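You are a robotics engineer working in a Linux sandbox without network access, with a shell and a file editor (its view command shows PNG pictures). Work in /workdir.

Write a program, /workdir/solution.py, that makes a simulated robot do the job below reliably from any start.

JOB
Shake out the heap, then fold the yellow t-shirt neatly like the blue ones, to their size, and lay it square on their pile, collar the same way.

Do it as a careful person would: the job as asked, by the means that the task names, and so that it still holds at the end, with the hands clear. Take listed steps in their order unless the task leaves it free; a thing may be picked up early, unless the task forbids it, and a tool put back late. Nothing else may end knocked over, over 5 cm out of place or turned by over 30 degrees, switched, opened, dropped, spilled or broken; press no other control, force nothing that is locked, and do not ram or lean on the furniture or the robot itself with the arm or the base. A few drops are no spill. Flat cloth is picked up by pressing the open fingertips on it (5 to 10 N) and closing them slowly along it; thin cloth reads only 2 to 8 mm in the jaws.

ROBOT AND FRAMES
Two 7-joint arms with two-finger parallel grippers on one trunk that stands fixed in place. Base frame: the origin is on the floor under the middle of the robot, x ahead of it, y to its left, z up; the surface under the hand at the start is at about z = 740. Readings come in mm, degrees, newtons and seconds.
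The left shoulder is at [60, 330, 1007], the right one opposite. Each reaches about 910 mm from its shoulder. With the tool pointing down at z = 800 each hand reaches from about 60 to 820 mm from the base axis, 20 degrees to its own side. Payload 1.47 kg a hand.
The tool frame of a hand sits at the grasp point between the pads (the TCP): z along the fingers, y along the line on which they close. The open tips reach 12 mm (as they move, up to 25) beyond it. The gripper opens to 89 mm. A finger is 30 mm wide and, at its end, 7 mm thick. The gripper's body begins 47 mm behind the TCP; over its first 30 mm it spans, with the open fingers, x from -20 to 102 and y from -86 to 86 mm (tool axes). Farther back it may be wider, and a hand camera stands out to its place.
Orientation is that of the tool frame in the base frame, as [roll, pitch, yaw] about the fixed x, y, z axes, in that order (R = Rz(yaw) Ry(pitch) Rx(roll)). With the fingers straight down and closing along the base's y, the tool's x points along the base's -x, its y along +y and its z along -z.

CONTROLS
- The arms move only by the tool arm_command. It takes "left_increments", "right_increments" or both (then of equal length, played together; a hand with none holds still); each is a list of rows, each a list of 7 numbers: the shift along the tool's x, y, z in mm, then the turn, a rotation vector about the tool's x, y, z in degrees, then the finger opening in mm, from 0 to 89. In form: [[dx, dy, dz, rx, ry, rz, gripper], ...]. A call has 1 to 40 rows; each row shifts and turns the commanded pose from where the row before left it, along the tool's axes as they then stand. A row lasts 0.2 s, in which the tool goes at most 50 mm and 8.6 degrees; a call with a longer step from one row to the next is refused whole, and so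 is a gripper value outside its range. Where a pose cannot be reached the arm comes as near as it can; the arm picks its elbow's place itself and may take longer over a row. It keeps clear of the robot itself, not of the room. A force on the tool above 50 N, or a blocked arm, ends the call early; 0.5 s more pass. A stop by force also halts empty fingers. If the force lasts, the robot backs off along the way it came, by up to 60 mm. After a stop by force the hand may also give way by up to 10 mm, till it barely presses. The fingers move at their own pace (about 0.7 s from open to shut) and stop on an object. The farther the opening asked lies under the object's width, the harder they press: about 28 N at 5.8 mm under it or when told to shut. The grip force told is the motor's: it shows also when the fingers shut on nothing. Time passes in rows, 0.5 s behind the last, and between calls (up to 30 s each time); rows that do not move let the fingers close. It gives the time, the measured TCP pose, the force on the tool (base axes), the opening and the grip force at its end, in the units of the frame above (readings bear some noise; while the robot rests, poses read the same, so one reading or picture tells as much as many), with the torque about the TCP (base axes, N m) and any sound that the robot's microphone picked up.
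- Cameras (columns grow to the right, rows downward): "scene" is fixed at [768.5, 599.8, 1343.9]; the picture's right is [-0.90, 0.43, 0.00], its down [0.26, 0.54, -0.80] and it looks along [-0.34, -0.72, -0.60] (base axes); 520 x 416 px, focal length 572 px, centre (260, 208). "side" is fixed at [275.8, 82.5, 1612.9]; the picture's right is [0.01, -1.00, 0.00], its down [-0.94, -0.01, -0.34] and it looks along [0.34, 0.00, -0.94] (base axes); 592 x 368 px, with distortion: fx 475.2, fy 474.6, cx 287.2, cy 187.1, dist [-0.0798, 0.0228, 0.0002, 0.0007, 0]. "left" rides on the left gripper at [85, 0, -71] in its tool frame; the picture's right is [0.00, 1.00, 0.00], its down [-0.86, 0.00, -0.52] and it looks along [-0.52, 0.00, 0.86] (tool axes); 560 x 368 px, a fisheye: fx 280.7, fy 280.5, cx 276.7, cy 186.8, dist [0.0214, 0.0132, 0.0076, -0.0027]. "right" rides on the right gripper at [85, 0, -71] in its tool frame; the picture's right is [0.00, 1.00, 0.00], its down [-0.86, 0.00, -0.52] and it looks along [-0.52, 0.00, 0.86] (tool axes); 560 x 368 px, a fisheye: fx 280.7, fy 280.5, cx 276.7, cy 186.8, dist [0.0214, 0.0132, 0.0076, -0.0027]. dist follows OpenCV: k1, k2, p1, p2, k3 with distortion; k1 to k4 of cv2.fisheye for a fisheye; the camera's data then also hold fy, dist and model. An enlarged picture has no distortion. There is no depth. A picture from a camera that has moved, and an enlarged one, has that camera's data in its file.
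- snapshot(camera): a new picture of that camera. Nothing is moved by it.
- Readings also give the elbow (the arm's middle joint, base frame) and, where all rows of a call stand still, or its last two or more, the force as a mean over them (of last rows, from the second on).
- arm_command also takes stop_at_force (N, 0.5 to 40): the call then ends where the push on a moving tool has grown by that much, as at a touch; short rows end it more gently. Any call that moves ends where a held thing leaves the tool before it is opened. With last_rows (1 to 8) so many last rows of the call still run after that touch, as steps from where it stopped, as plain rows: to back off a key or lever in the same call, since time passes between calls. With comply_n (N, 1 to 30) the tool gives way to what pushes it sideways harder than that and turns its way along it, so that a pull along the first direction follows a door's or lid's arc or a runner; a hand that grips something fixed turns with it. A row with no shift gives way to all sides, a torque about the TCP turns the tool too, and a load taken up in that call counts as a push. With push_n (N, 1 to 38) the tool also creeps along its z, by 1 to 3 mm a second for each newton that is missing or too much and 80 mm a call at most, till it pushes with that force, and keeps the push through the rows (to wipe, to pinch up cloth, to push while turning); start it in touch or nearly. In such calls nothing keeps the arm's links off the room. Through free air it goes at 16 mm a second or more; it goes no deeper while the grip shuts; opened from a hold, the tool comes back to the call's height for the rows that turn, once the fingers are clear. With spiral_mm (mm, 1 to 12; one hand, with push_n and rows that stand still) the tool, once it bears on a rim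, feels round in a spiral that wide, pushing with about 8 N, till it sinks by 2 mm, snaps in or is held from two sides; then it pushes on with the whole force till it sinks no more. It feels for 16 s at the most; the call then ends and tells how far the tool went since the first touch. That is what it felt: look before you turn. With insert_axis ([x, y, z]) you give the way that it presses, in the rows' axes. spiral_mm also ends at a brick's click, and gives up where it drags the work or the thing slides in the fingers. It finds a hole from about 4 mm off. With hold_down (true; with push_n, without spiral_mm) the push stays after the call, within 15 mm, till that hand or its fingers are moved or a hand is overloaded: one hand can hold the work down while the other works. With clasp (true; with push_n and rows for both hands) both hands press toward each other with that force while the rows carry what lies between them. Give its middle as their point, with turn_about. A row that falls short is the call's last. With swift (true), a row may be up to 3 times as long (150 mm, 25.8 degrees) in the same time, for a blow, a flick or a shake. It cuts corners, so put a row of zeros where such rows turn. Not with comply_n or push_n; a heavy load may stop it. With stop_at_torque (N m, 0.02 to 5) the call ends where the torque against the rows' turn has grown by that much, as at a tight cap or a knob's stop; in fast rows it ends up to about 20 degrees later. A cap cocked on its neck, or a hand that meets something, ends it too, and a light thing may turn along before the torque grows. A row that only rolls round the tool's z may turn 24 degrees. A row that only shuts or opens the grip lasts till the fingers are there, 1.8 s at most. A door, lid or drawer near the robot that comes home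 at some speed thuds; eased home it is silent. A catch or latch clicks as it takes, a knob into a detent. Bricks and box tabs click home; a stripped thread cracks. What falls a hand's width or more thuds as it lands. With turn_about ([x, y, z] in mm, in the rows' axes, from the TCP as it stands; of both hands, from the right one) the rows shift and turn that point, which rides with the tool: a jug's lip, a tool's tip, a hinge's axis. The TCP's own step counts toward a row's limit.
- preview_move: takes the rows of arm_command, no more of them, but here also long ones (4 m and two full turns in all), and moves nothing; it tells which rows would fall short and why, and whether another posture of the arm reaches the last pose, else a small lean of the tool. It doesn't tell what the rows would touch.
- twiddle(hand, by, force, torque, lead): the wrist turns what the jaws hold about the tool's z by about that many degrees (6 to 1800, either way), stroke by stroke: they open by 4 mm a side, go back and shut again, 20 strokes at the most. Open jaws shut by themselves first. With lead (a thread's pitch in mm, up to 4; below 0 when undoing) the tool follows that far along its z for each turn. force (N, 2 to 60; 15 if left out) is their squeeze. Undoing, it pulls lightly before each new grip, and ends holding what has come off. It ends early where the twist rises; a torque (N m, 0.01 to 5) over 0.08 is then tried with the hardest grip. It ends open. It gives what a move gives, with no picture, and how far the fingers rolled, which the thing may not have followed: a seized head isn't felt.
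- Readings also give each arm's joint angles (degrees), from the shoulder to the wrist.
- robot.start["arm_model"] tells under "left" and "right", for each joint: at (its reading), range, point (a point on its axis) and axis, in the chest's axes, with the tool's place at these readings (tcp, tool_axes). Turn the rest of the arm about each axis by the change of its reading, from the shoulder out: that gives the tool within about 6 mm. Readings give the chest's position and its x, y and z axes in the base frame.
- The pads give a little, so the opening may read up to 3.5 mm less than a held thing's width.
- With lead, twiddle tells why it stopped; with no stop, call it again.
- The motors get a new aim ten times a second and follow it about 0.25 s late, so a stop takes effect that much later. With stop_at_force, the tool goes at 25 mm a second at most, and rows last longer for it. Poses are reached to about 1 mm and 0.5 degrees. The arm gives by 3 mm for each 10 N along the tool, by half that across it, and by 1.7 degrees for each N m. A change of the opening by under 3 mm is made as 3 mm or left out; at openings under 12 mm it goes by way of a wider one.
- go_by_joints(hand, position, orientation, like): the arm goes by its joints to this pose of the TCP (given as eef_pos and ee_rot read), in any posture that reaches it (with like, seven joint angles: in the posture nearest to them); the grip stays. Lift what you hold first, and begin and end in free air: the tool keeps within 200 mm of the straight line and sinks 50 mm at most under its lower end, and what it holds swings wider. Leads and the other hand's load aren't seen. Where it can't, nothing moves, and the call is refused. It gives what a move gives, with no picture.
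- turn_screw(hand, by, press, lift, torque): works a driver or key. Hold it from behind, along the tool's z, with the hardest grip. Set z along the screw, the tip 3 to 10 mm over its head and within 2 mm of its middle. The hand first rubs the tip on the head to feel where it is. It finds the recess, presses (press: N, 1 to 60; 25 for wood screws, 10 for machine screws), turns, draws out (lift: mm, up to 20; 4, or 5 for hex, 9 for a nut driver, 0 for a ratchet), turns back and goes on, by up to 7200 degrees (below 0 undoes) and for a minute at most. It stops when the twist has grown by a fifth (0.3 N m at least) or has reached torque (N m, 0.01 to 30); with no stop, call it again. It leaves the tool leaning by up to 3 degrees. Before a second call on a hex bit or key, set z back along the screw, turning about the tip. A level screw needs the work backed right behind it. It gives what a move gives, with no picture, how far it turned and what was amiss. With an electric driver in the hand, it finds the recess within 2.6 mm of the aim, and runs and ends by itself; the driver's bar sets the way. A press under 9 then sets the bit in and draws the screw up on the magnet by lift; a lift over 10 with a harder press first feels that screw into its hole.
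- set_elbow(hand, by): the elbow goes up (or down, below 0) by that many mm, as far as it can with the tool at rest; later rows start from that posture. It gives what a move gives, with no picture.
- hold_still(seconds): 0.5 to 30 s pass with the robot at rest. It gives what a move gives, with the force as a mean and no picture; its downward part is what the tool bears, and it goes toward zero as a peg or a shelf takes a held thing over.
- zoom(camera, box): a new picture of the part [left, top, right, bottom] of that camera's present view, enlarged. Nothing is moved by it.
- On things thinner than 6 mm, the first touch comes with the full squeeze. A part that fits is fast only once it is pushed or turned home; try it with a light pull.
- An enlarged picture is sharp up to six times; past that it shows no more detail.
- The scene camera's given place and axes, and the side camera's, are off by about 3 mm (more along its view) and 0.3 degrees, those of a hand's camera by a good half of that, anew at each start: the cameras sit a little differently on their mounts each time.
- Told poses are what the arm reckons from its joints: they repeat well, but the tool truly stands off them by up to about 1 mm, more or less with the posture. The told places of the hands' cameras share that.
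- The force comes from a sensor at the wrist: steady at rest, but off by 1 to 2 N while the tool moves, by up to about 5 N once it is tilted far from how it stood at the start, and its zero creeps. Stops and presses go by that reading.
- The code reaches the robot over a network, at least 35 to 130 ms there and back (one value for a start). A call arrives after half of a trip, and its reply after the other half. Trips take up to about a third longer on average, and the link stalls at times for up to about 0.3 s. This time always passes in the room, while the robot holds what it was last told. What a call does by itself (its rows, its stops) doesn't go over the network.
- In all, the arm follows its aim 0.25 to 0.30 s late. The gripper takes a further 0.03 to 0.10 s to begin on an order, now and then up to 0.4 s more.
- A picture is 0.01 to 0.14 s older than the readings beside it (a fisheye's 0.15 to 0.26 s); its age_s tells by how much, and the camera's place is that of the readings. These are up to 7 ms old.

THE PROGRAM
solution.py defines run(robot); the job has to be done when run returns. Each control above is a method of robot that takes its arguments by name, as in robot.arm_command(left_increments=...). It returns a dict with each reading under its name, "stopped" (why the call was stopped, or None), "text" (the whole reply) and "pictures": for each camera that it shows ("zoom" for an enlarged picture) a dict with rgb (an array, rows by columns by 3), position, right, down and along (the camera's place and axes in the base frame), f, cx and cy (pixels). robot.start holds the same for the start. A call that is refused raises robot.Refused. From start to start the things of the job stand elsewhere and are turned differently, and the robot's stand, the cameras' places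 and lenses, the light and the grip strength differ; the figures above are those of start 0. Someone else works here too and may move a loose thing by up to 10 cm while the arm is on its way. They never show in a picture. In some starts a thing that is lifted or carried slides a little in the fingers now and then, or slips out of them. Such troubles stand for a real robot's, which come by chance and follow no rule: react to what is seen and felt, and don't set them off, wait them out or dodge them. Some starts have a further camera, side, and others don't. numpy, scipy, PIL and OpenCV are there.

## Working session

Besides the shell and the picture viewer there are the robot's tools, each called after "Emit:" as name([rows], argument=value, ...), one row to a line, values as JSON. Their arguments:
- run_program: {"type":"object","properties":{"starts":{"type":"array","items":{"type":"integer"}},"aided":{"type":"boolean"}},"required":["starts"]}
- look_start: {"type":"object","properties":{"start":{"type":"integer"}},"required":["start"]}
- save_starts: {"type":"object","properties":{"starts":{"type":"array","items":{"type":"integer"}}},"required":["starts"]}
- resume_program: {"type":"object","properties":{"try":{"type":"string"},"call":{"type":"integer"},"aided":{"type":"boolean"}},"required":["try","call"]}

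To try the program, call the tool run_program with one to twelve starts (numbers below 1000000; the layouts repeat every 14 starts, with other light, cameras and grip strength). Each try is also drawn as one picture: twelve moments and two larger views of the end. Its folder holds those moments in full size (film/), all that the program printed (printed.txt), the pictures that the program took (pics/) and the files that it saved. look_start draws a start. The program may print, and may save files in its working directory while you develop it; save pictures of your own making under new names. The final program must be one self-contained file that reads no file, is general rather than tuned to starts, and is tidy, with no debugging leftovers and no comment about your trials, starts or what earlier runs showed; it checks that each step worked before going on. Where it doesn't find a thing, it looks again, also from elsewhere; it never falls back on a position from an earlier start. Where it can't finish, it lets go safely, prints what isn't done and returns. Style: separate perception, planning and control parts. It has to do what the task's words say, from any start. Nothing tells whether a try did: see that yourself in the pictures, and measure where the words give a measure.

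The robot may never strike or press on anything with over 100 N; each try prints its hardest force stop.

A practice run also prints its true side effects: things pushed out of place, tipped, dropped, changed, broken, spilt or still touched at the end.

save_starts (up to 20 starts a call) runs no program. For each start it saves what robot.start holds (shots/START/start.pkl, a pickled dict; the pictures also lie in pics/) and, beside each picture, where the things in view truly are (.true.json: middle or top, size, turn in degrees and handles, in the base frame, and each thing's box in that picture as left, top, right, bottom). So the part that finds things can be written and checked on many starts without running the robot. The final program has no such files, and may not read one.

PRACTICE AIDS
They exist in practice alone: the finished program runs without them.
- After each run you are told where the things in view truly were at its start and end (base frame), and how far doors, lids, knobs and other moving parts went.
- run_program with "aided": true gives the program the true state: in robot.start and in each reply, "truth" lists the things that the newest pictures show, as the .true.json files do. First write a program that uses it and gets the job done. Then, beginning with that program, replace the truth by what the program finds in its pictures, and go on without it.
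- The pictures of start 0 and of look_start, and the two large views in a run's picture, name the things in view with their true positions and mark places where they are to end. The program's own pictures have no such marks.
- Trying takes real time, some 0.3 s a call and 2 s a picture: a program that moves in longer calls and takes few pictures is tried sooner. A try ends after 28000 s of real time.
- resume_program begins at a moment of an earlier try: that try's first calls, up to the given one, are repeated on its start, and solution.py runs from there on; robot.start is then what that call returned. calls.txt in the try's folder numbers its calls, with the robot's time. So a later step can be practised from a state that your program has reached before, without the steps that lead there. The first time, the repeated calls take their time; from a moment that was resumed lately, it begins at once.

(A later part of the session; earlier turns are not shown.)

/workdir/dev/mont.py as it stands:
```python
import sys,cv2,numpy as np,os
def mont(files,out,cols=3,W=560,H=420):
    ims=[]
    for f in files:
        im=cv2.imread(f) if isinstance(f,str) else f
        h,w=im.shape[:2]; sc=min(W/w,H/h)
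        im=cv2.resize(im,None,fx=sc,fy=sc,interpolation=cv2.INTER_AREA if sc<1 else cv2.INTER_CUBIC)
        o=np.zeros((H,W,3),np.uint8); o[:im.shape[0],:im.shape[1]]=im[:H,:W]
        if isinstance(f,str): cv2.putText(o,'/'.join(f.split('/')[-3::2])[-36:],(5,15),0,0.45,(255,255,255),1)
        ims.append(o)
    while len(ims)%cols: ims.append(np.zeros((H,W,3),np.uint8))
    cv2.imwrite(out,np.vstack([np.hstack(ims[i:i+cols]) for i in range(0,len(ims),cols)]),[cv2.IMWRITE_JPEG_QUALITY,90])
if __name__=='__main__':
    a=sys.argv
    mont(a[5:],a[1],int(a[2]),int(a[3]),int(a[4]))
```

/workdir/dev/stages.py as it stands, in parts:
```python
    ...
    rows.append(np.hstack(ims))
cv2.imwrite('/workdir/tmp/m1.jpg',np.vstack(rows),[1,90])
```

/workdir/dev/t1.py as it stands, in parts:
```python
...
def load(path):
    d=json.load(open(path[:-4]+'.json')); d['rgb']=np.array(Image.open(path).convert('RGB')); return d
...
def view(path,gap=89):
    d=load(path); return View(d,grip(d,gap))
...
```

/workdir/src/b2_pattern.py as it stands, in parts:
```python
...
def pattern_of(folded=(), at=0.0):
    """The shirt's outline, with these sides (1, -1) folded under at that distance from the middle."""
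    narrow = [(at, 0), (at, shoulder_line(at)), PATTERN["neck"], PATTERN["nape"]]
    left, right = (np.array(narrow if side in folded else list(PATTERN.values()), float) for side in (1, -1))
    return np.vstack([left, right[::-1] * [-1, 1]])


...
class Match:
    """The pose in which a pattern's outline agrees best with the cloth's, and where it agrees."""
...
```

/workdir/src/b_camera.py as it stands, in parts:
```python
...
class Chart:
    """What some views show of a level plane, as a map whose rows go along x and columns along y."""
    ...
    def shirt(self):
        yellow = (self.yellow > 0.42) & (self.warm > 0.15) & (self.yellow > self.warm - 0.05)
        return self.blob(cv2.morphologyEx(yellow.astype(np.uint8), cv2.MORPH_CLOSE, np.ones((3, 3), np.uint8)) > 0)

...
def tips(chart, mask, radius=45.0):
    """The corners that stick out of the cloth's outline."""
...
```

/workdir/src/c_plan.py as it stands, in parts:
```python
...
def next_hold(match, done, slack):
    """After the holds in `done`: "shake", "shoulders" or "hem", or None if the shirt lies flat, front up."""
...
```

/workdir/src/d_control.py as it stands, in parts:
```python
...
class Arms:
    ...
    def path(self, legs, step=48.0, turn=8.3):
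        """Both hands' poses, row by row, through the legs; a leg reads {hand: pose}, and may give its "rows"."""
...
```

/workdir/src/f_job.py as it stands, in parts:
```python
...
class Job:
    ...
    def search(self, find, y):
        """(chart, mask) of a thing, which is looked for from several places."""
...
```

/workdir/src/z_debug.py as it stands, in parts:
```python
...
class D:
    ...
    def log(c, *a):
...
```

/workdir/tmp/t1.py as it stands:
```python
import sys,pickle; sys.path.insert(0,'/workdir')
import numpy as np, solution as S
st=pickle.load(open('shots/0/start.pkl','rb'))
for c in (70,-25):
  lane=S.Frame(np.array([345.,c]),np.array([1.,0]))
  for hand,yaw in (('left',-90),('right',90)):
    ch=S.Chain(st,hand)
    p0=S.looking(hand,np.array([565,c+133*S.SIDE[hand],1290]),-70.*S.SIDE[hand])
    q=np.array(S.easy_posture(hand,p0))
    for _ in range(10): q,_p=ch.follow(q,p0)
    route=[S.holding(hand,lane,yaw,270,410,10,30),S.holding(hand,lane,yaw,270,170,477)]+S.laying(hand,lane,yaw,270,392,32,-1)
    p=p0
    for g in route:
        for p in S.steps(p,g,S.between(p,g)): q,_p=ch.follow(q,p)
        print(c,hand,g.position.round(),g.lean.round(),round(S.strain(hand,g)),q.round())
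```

```bash
cd /workdir; cat > dev/t6.py <<'E'
# collect the states after a shake: (run, t, left pic, right pic, next hold), pickled charts' sources
import sys,re,os,pickle
exec(open('/workdir/dev/t1.py').read().split("if __name__")[0])
out=[]
for d in sorted(glob.glob('/workdir/runs/0*_start*')):
    if not os.path.exists(d+'/log.txt'): continue
    L=open(d+'/log.txt').read().split('\n')
    st=[(i,l) for i,l in enumerate(L) if ' STATE ' in l]
    if not st: continue
    calls=[(int(l.split()[0]),float(l.split()[1]),l.split()[3]) for l in open(d+'/calls.txt') if l.strip() and l.split()[0].isdigit()]
    P=sorted(glob.glob(d+'/pics/*_left.png')+glob.glob(d+'/pics/*_right.png'))
    for k,(i,l) in enumerate(st):
        t=float(l.split()[0]); last=l.split()[3]
        nxt=st[k+1][1].split()[3] if k+1<len(st) else '-'
        c=[n for n,tt,w in calls if w=='snapshot' and abs(tt-t)<0.6]
        if len(c)<2: continue
        a,b=f'{d}/pics/{c[-2]+1:03d}_left.png',f'{d}/pics/{c[-1]+1:03d}_right.png'
        if not(os.path.exists(a) and os.path.exists(b)): 
            cand=[p for p in P if abs(int(os.path.basename(p)[:3])-c[-1])<=6]
            print('missing',d,t,c,[os.path.basename(p) for p in cand]); continue
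        mv=[x for x in L[:i] if ' mv ' in x and '|' in x]
        m=re.search(r'\| (\[\[.*?\]\]) (\[.*?\])',mv[-1]) if mv else None
        out.append(dict(run=os.path.basename(d),t=t,call=c[-1],last=last,next=nxt,a=a,b=b,line=l,corners=json.loads(m[1]) if m else None))
pickle.dump(out,open('/workdir/tmp/states.pkl','wb'))
from collections import Counter
print(Counter((o['last'],o['next']) for o in out))
E
python dev/t6.py | tail -20
```

```text
missing /workdir/runs/023_start37 286.9 [141, 142] ['141_left.png', '142_right.png']
missing /workdir/runs/023_start37 365.0 [174, 175] ['173_left.png', '174_right.png']
missing /workdir/runs/023_start37 394.8 [188, 189] ['183_right.png', '193_left.png']
missing /workdir/runs/023_start38 93.9 [49, 50] []
missing /workdir/runs/023_start38 125.0 [63, 64] ['063_left.png', '064_right.png']
missing /workdir/runs/023_start38 156.3 [78, 79] ['081_left.png', '082_right.png']
missing /workdir/runs/023_start40 95.2 [49, 50] []
missing /workdir/runs/023_start40 130.3 [64, 65] ['064_left.png', '065_right.png']
missing /workdir/runs/023_start40 162.3 [79, 80] ['083_left.png', '084_right.png']
missing /workdir/runs/023_start40 191.0 [94, 95] []
missing /workdir/runs/023_start41 98.0 [49, 50] []
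missing /workdir/runs/023_start41 126.5 [63, 64] ['063_left.png', '064_right.png']
missing /workdir/runs/023_start41 156.4 [78, 79] ['081_left.png', '082_right.png']
missing /workdir/runs/023_start41 214.0 [106, 107] ['101_right.png', '113_left.png']
missing /workdir/runs/023_start41 289.6 [139, 140] ['134_right.png', '143_left.png']
missing /workdir/runs/023_start41 317.6 [153, 154] ['154_right.png']
missing /workdir/runs/023_start41 346.7 [167, 168] ['171_left.png', '172_right.png']
missing /workdir/runs/023_start41 373.8 [181, 182] ['187_left.png', '188_right.png']
missing /workdir/runs/023_start41 404.9 [196, 197] ['202_left.png', '203_right.png']
Counter({('shoulders', 'hem'): 4, ('hem', '-'): 3, ('hem', 'brush'): 2, ('shoulders', 'shoulders'): 2, ('hem', 'hem'): 1, ('setback', 'shoulders'): 1, ('hem', 'shoulders'): 1})
```

```bash
cd /workdir; python - <<'E'
s=open('dev/t6.py').read()
old=s[s.index("        a,b=f'{d}/pics"):s.index("        mv=[x")]
new='''        sn=[n for n,tt,w in calls if w=='snapshot']; PP=[p for p in P if not os.path.basename(p).startswith('000')]
        if len(sn)!=len(PP): continue
        a,b=PP[sn.index(c[-2])],PP[sn.index(c[-1])]
'''
open('dev/t6.py','w').write(s.replace(old,new))
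E
python dev/t6.py | tail -20
```

```text
Counter({('shake', 'shoulders'): 28, ('shoulders', 'hem'): 27, ('hem', '-'): 23, ('shake', 'shake'): 12, ('shoulders', 'shoulders'): 7, ('shake', 'hem'): 6, ('hem', 'other'): 6, ('other', 'shake'): 6, ('shoulders', '-'): 5, ('shake', '-'): 5, ('hem', 'shoulders'): 4, ('shake', 'setback'): 2, ('setback', 'shoulders'): 1, ('setback', 'shake'): 1, ('shoulders', 'shake'): 1})
```

```bash
cd /workdir; cat > dev/t7.py <<'E'
import sys,re,os,pickle
exec(open('/workdir/dev/t1.py').read().split("if __name__")[0])
exec(open('/workdir/src/c_plan.py').read())
class D:
    @staticmethod
    def log(*a): pass
from mont import mont
S=pickle.load(open('/workdir/tmp/states.pkl','rb'))
if not os.path.exists('/workdir/tmp/holds.pkl'):
    H=[]
    for o in S:
        if o['last']!='shake': continue
        c=Chart([view(o['a']),view(o['b'])]); m=c.shirt(); M=Match(c,m,pattern_of())
        H.append((o,next_hold(M,['shake'],0)))
    pickle.dump(H,open('/workdir/tmp/holds.pkl','wb'))
H=pickle.load(open('/workdir/tmp/holds.pkl','rb'))
from collections import Counter
print(Counter(h for o,h in H))
ims=[]
for o,h in H:
    if h!='shake': continue
    c=Chart([view(o['a']),view(o['b'])]); m=c.shirt(); T=tips(c,m)
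    im=np.clip(c.rgb,0,255).astype(np.uint8)[:,:,::-1].copy()
    px=lambda p: tuple(int(round(v)) for v in ((np.asarray(p[:2])-c.corner)/c.step)[::-1])
    for t in T: cv2.circle(im,px(t.point),4,(0,0,255),1)
    for k,p in enumerate(o['corners'] or []): cv2.circle(im,px(p),3,(255,0,0) if k<2 else (255,255,255),-1)
    if 'edge_ends' in globals():
        e=edge_ends(c,m)
        if e: cv2.line(im,px(e[0].point),px(e[1].point),(255,0,255),2)
    im=im[::-1,::-1][130:420,220:580].copy(); cv2.putText(im,f"{o['run']} {o['t']} c{o['call']}",(5,15),0,0.5,(255,255,255),1)
    ims.append(im); print(o['run'],o['t'],[(t.point.round().tolist(),round(float(t.bluntness),2)) for t in T])
mont(ims,'/workdir/tmp/m1.jpg',5,390,314)
E
python dev/t7.py
```

```text
Counter({'shoulders': 29, 'shake': 18, 'hem': 6})
013_start1 76.7 [([402.0, -270.0], 0.16), ([494.0, -96.0], 0.38), ([502.0, 8.0], 0.39), ([492.0, 136.0], 0.39), ([396.0, 240.0], 0.28), ([362.0, 38.0], 0.4)]
013_start5 74.6 [([368.0, -278.0], 0.19), ([436.0, -250.0], 0.45), ([508.0, -128.0], 0.37), ([552.0, 14.0], 0.31), ([480.0, 112.0], 0.46), ([470.0, 144.0], 0.44), ([412.0, 220.0], 0.25)]
013_start5 149.1 [([396.0, -278.0], 0.19), ([502.0, -84.0], 0.38), ([502.0, 14.0], 0.41), ([506.0, 146.0], 0.34), ([390.0, 224.0], 0.26), ([386.0, -62.0], 0.45)]
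013_start9 84.8 [([382.0, -178.0], 0.2), ([608.0, -54.0], 0.4), ([694.0, -38.0], 0.32), ([660.0, 112.0], 0.43), ([410.0, 308.0], 0.16)]
014_start2 82.4 [([398.0, -184.0], 0.18), ([576.0, 52.0], 0.31), ([530.0, 130.0], 0.42), ([414.0, 308.0], 0.31), ([374.0, 264.0], 0.37)]
014_start6 87.5 [([342.0, -280.0], 0.24), ([486.0, -180.0], 0.37), ([514.0, -40.0], 0.37), ([510.0, 60.0], 0.38), ([392.0, 238.0], 0.18), ([348.0, -62.0], 0.41)]
014_start6 161.7 [([370.0, -276.0], 0.28), ([510.0, -204.0], 0.36), ([502.0, -70.0], 0.39), ([498.0, 32.0], 0.38), ([402.0, 224.0], 0.16)]
021_start14 92.1 [([384.0, -50.0], 0.44), ([404.0, -112.0], 0.27), ([568.0, -18.0], 0.31), ([486.0, 198.0], 0.26), ([356.0, 270.0], 0.35)]
021_start19 99.8 [([384.0, 38.0], 0.44), ([404.0, -260.0], 0.17), ([508.0, -86.0], 0.37), ([508.0, 14.0], 0.42), ([514.0, 144.0], 0.39), ([388.0, 248.0], 0.22)]
021_start21 97.9 [([396.0, -256.0], 0.26), ([498.0, -234.0], 0.35), ([572.0, -158.0], 0.38), ([658.0, 50.0], 0.3), ([402.0, 236.0], 0.18)]
021_start23 91.1 [([386.0, -158.0], 0.26), ([464.0, -144.0], 0.35), ([604.0, 98.0], 0.3), ([434.0, 286.0], 0.39), ([370.0, 278.0], 0.28)]
023_start28 269.2 [([376.0, -164.0], 0.24), ([572.0, -118.0], 0.28), ([634.0, 134.0], 0.3), ([400.0, 298.0], 0.25)]
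023_start28 339.9 [([394.0, -180.0], 0.22), ([592.0, -120.0], 0.3), ([586.0, 26.0], 0.43), ([642.0, 144.0], 0.32), ([410.0, 296.0], 0.22)]
023_start29 300.3 [([390.0, 26.0], 0.31), ([394.0, -56.0], 0.36), ([390.0, -250.0], 0.2), ([530.0, -90.0], 0.39), ([600.0, 24.0], 0.3), ([478.0, 226.0], 0.32), ([398.0, 244.0], 0.19)]
023_start29 367.4 [([406.0, -246.0], 0.2), ([444.0, -182.0], 0.42), ([600.0, 28.0], 0.32), ([404.0, 250.0], 0.17)]
023_start31 325.5 [([370.0, 168.0], 0.25), ([376.0, 116.0], 0.18), ([370.0, 72.0], 0.42), ([374.0, -158.0], 0.22), ([572.0, -42.0], 0.3), ([632.0, 82.0], 0.28), ([504.0, 294.0], 0.32), ([350.0, 282.0], 0.3)]
023_start31 402.0 [([398.0, -152.0], 0.29), ([594.0, -14.0], 0.29), ([626.0, 56.0], 0.34), ([508.0, 312.0], 0.3), ([394.0, 316.0], 0.19), ([404.0, 206.0], 0.29), ([402.0, 144.0], 0.19), ([386.0, 68.0], 0.45)]
023_start37 94.2 [([390.0, -154.0], 0.3), ([500.0, -124.0], 0.42), ([608.0, 66.0], 0.3), ([554.0, 144.0], 0.38), ([394.0, 280.0], 0.24)]
```

View /workdir/tmp/m1.jpg

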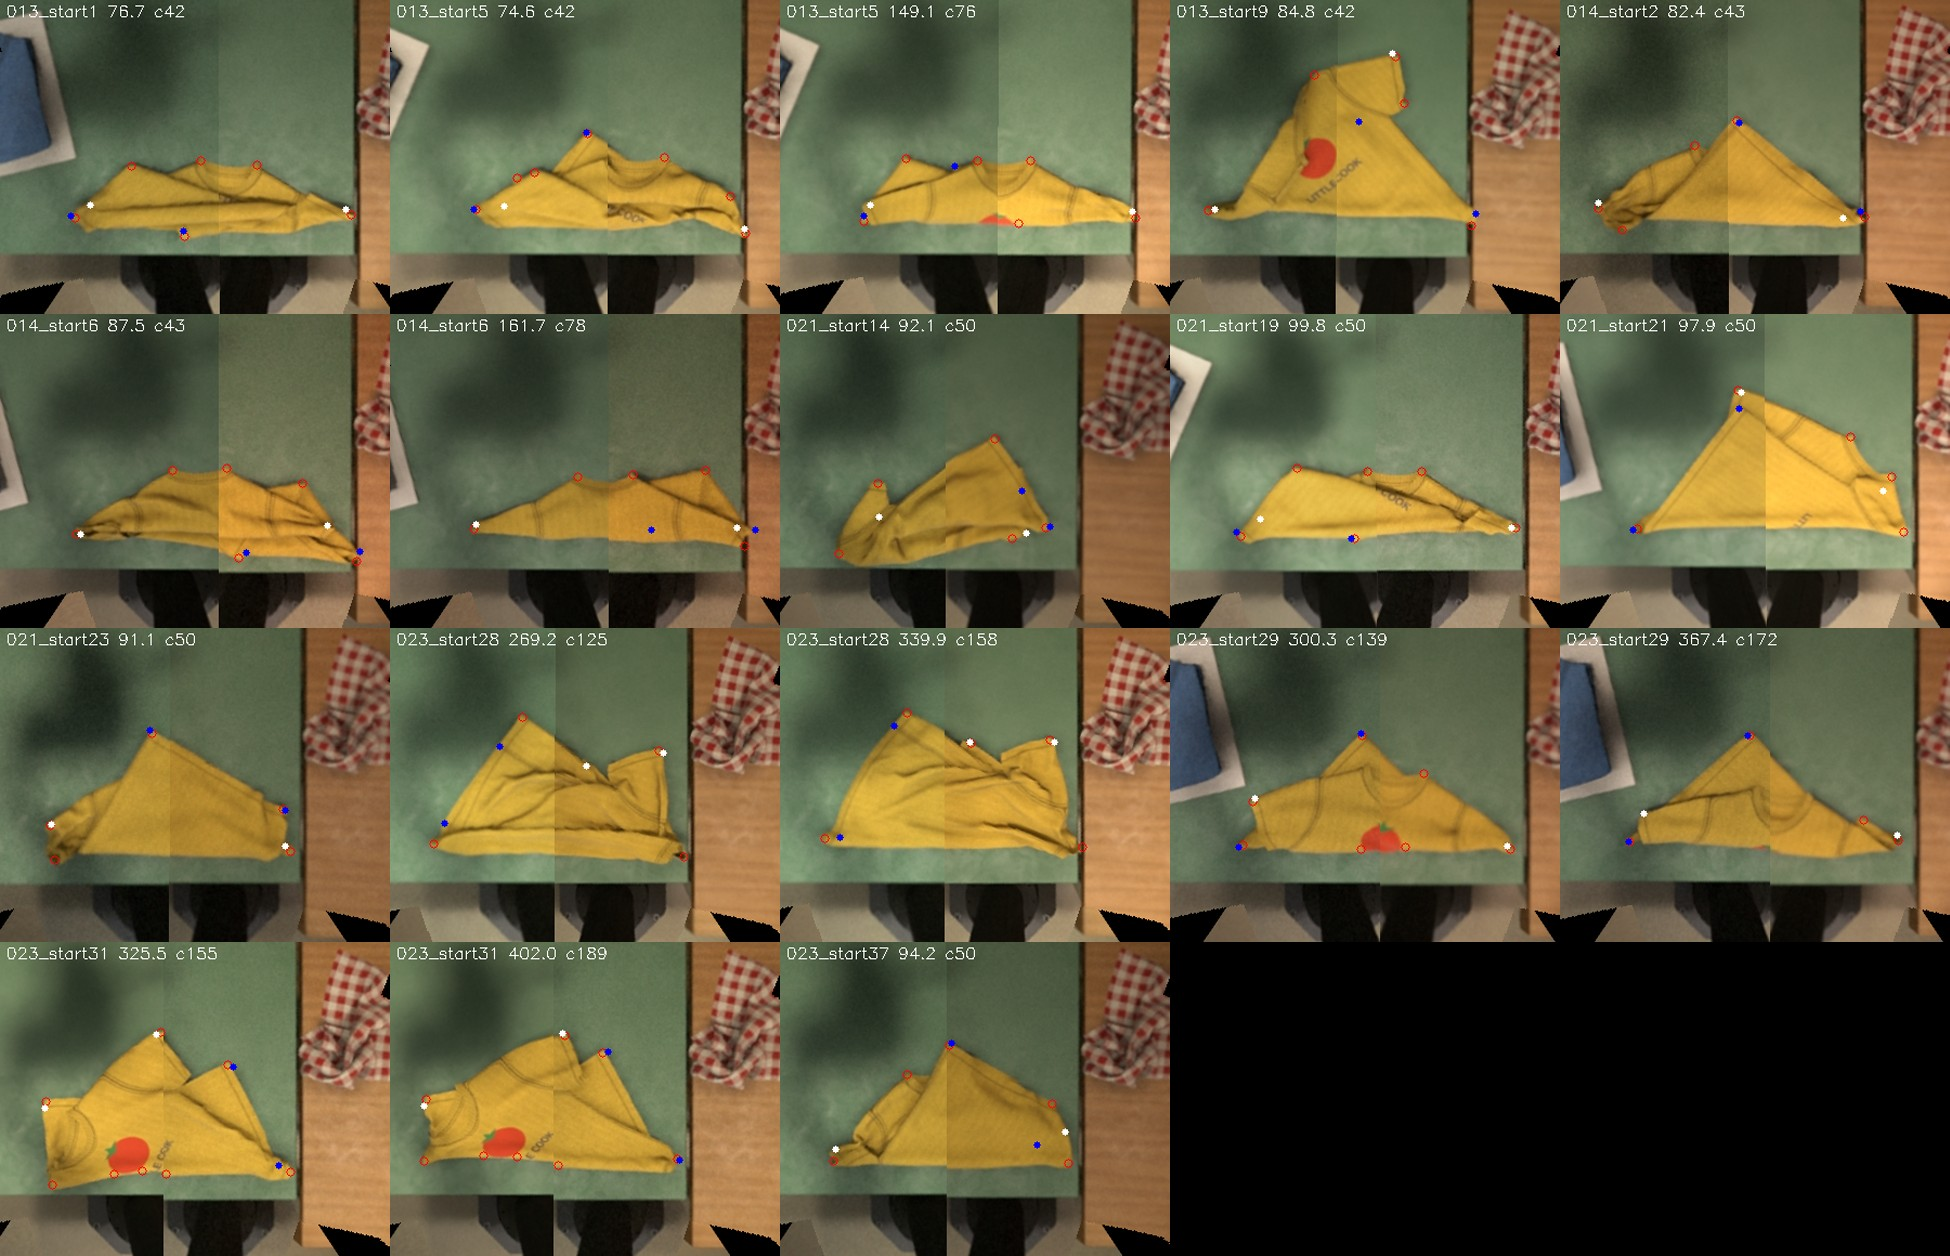

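```bash
cd /workdir; for s in 14 15 17 18 19 20 21 22 23 24 26 27; do echo -n "$s: "; grep -E " NEAT " runs/021_start$s/log.txt | sed -n '1p;$p' | sed 's/.*size/size/; s/model [0-9]* [0-9]*//; s/creases.*//' | tr '\n' '|'; echo; done; python dev/widths.py 021 14 18 19 20 21 22 23 24 2>&1 | tail -40
```

```text
14: size 190 219  out 2.15 fill 0.93 collar [3.83,102] |size 193 231  out 9.41 fill 0.9 collar [-0.91,111] |
15: size 190 234  out 10.65 fill 0.88 collar [10.3,110] |size 205 234  out 24 fill 0.83 collar [-76,-29] |
17: size 206 227  out 14.73 fill 0.88 collar [11.62,72] |size 216 226  out 22 fill 0.85 collar [90,30] |
18: size 200 221  out 4.37 fill 0.93 collar [-3.8,105] |size 202 222  out 9.47 fill 0.89 collar [-34,-65] |
19: size 205 225  out 7 fill 0.9 collar [14.24,102] |size 204 221  out 7.37 fill 0.91 collar [14.12,102] |
20: size 202 219  out 5.37 fill 0.92 collar [6.87,102] |size 200 223  out 9.25 fill 0.91 collar [1.59,105] |
21: size 200 227  out 7.89 fill 0.93 collar [8.88,105] |size 199 225  out 4.98 fill 0.91 collar [-1.71,103] |
22: size 194 220  out 2.91 fill 0.93 collar [1.06,100] |size 187 226  out 6.69 fill 0.9 collar [47,-75] |
23: size 187 223  out 3.58 fill 0.93 collar [1.82,101] |size 188 227  out 7.66 fill 0.93 collar [7.05,106] |
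24: size 197 222  out 7 fill 0.9 collar [0.33,103] |size 193 226  out 6.12 fill 0.89 collar [-7.95,105] |
26: size 213 230  out 13.49 fill 0.88 collar [-7.52,106] |size 213 231  out 6.58 fill 0.9 collar [-1.96,104] |
27: size 218 218  out 7.45 fill 0.89 collar [-3.77,101] |size 218 223  out 9.53 fill 0.88 collar [-5.41,104] |
== 14
 strip 427 -86:84(170) -86:88(174) -87:89(176) -85:89(174) -89:89(178)
 pack  219 -91:89(180) -93:93(186) -93:93(186) -95:93(188) -93:93(186)
 pack  231 -88:84(173) -87:88(175) -89:92(182) -94:96(190) -98:97(195)
== 18
 strip 431 -82:88(170) -82:86(168) -82:86(168) -85:84(168) -89:90(178)
 pack  221 -93:93(186) -98:94(192) -100:98(198) -98:100(198) -100:100(200)
 pack  222 -84:88(171) -91:88(179) -95:94(189) -97:99(196) -101:101(201)
== 19
 strip 421 -90:92(182) -83:92(174) -83:89(172) -85:87(172) -91:91(182)
 pack  225 -95:93(188) -100:94(194) -103:99(202) -96:103(198) -96:102(198)
 pack  222 -91:94(185) -94:94(188) -99:96(195) -102:100(202) -101:102(203)
== 20
 strip 427 -85:86(171) -87:81(169) -88:80(169) -91:82(173) -93:93(187)
 pack  219 -90:92(182) -97:95(192) -103:98(200) -96:100(196) -97:101(198)
 pack  223 -89:93(182) -92:94(186) -93:96(188) -98:100(197) -94:101(195)
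== 21
 strip 431 -85:84(169) -82:85(167) -84:85(169) -84:85(169) -89:92(181)
 pack  227 -91:92(183) -93:94(187) -101:99(200) -94:101(195) -98:99(197)
 pack  226 -85:91(177) -87:93(180) -96:97(193) -99:100(198) -100:100(200)
== 22
 strip 424 -81:83(164) -84:85(168) -86:86(172) -86:88(174) -92:90(182)
 pack  220 -93:91(184) -94:94(188) -97:97(194) -96:96(192) -94:96(190)
 pack  226 -82:81(163) -84:88(173) -88:91(179) -93:92(185) -94:94(189)
== 23
 strip 431 -80:83(162) -83:86(168) -84:84(168) -85:85(170) -90:90(180)
 pack  223 -90:89(179) -91:89(180) -92:93(184) -90:93(183) -93:92(185)
 pack  227 -87:90(177) -87:88(175) -88:90(178) -91:94(185) -93:94(187)
== 24
 strip 427 -83:83(166) -83:81(164) -83:80(162) -82:82(164) -90:90(180)
 pack  222 -87:86(173) -89:88(177) -94:98(191) -94:98(193) -98:99(197)
 pack  226 -88:78(166) -91:84(175) -93:92(185) -95:97(192) -97:97(194)
```

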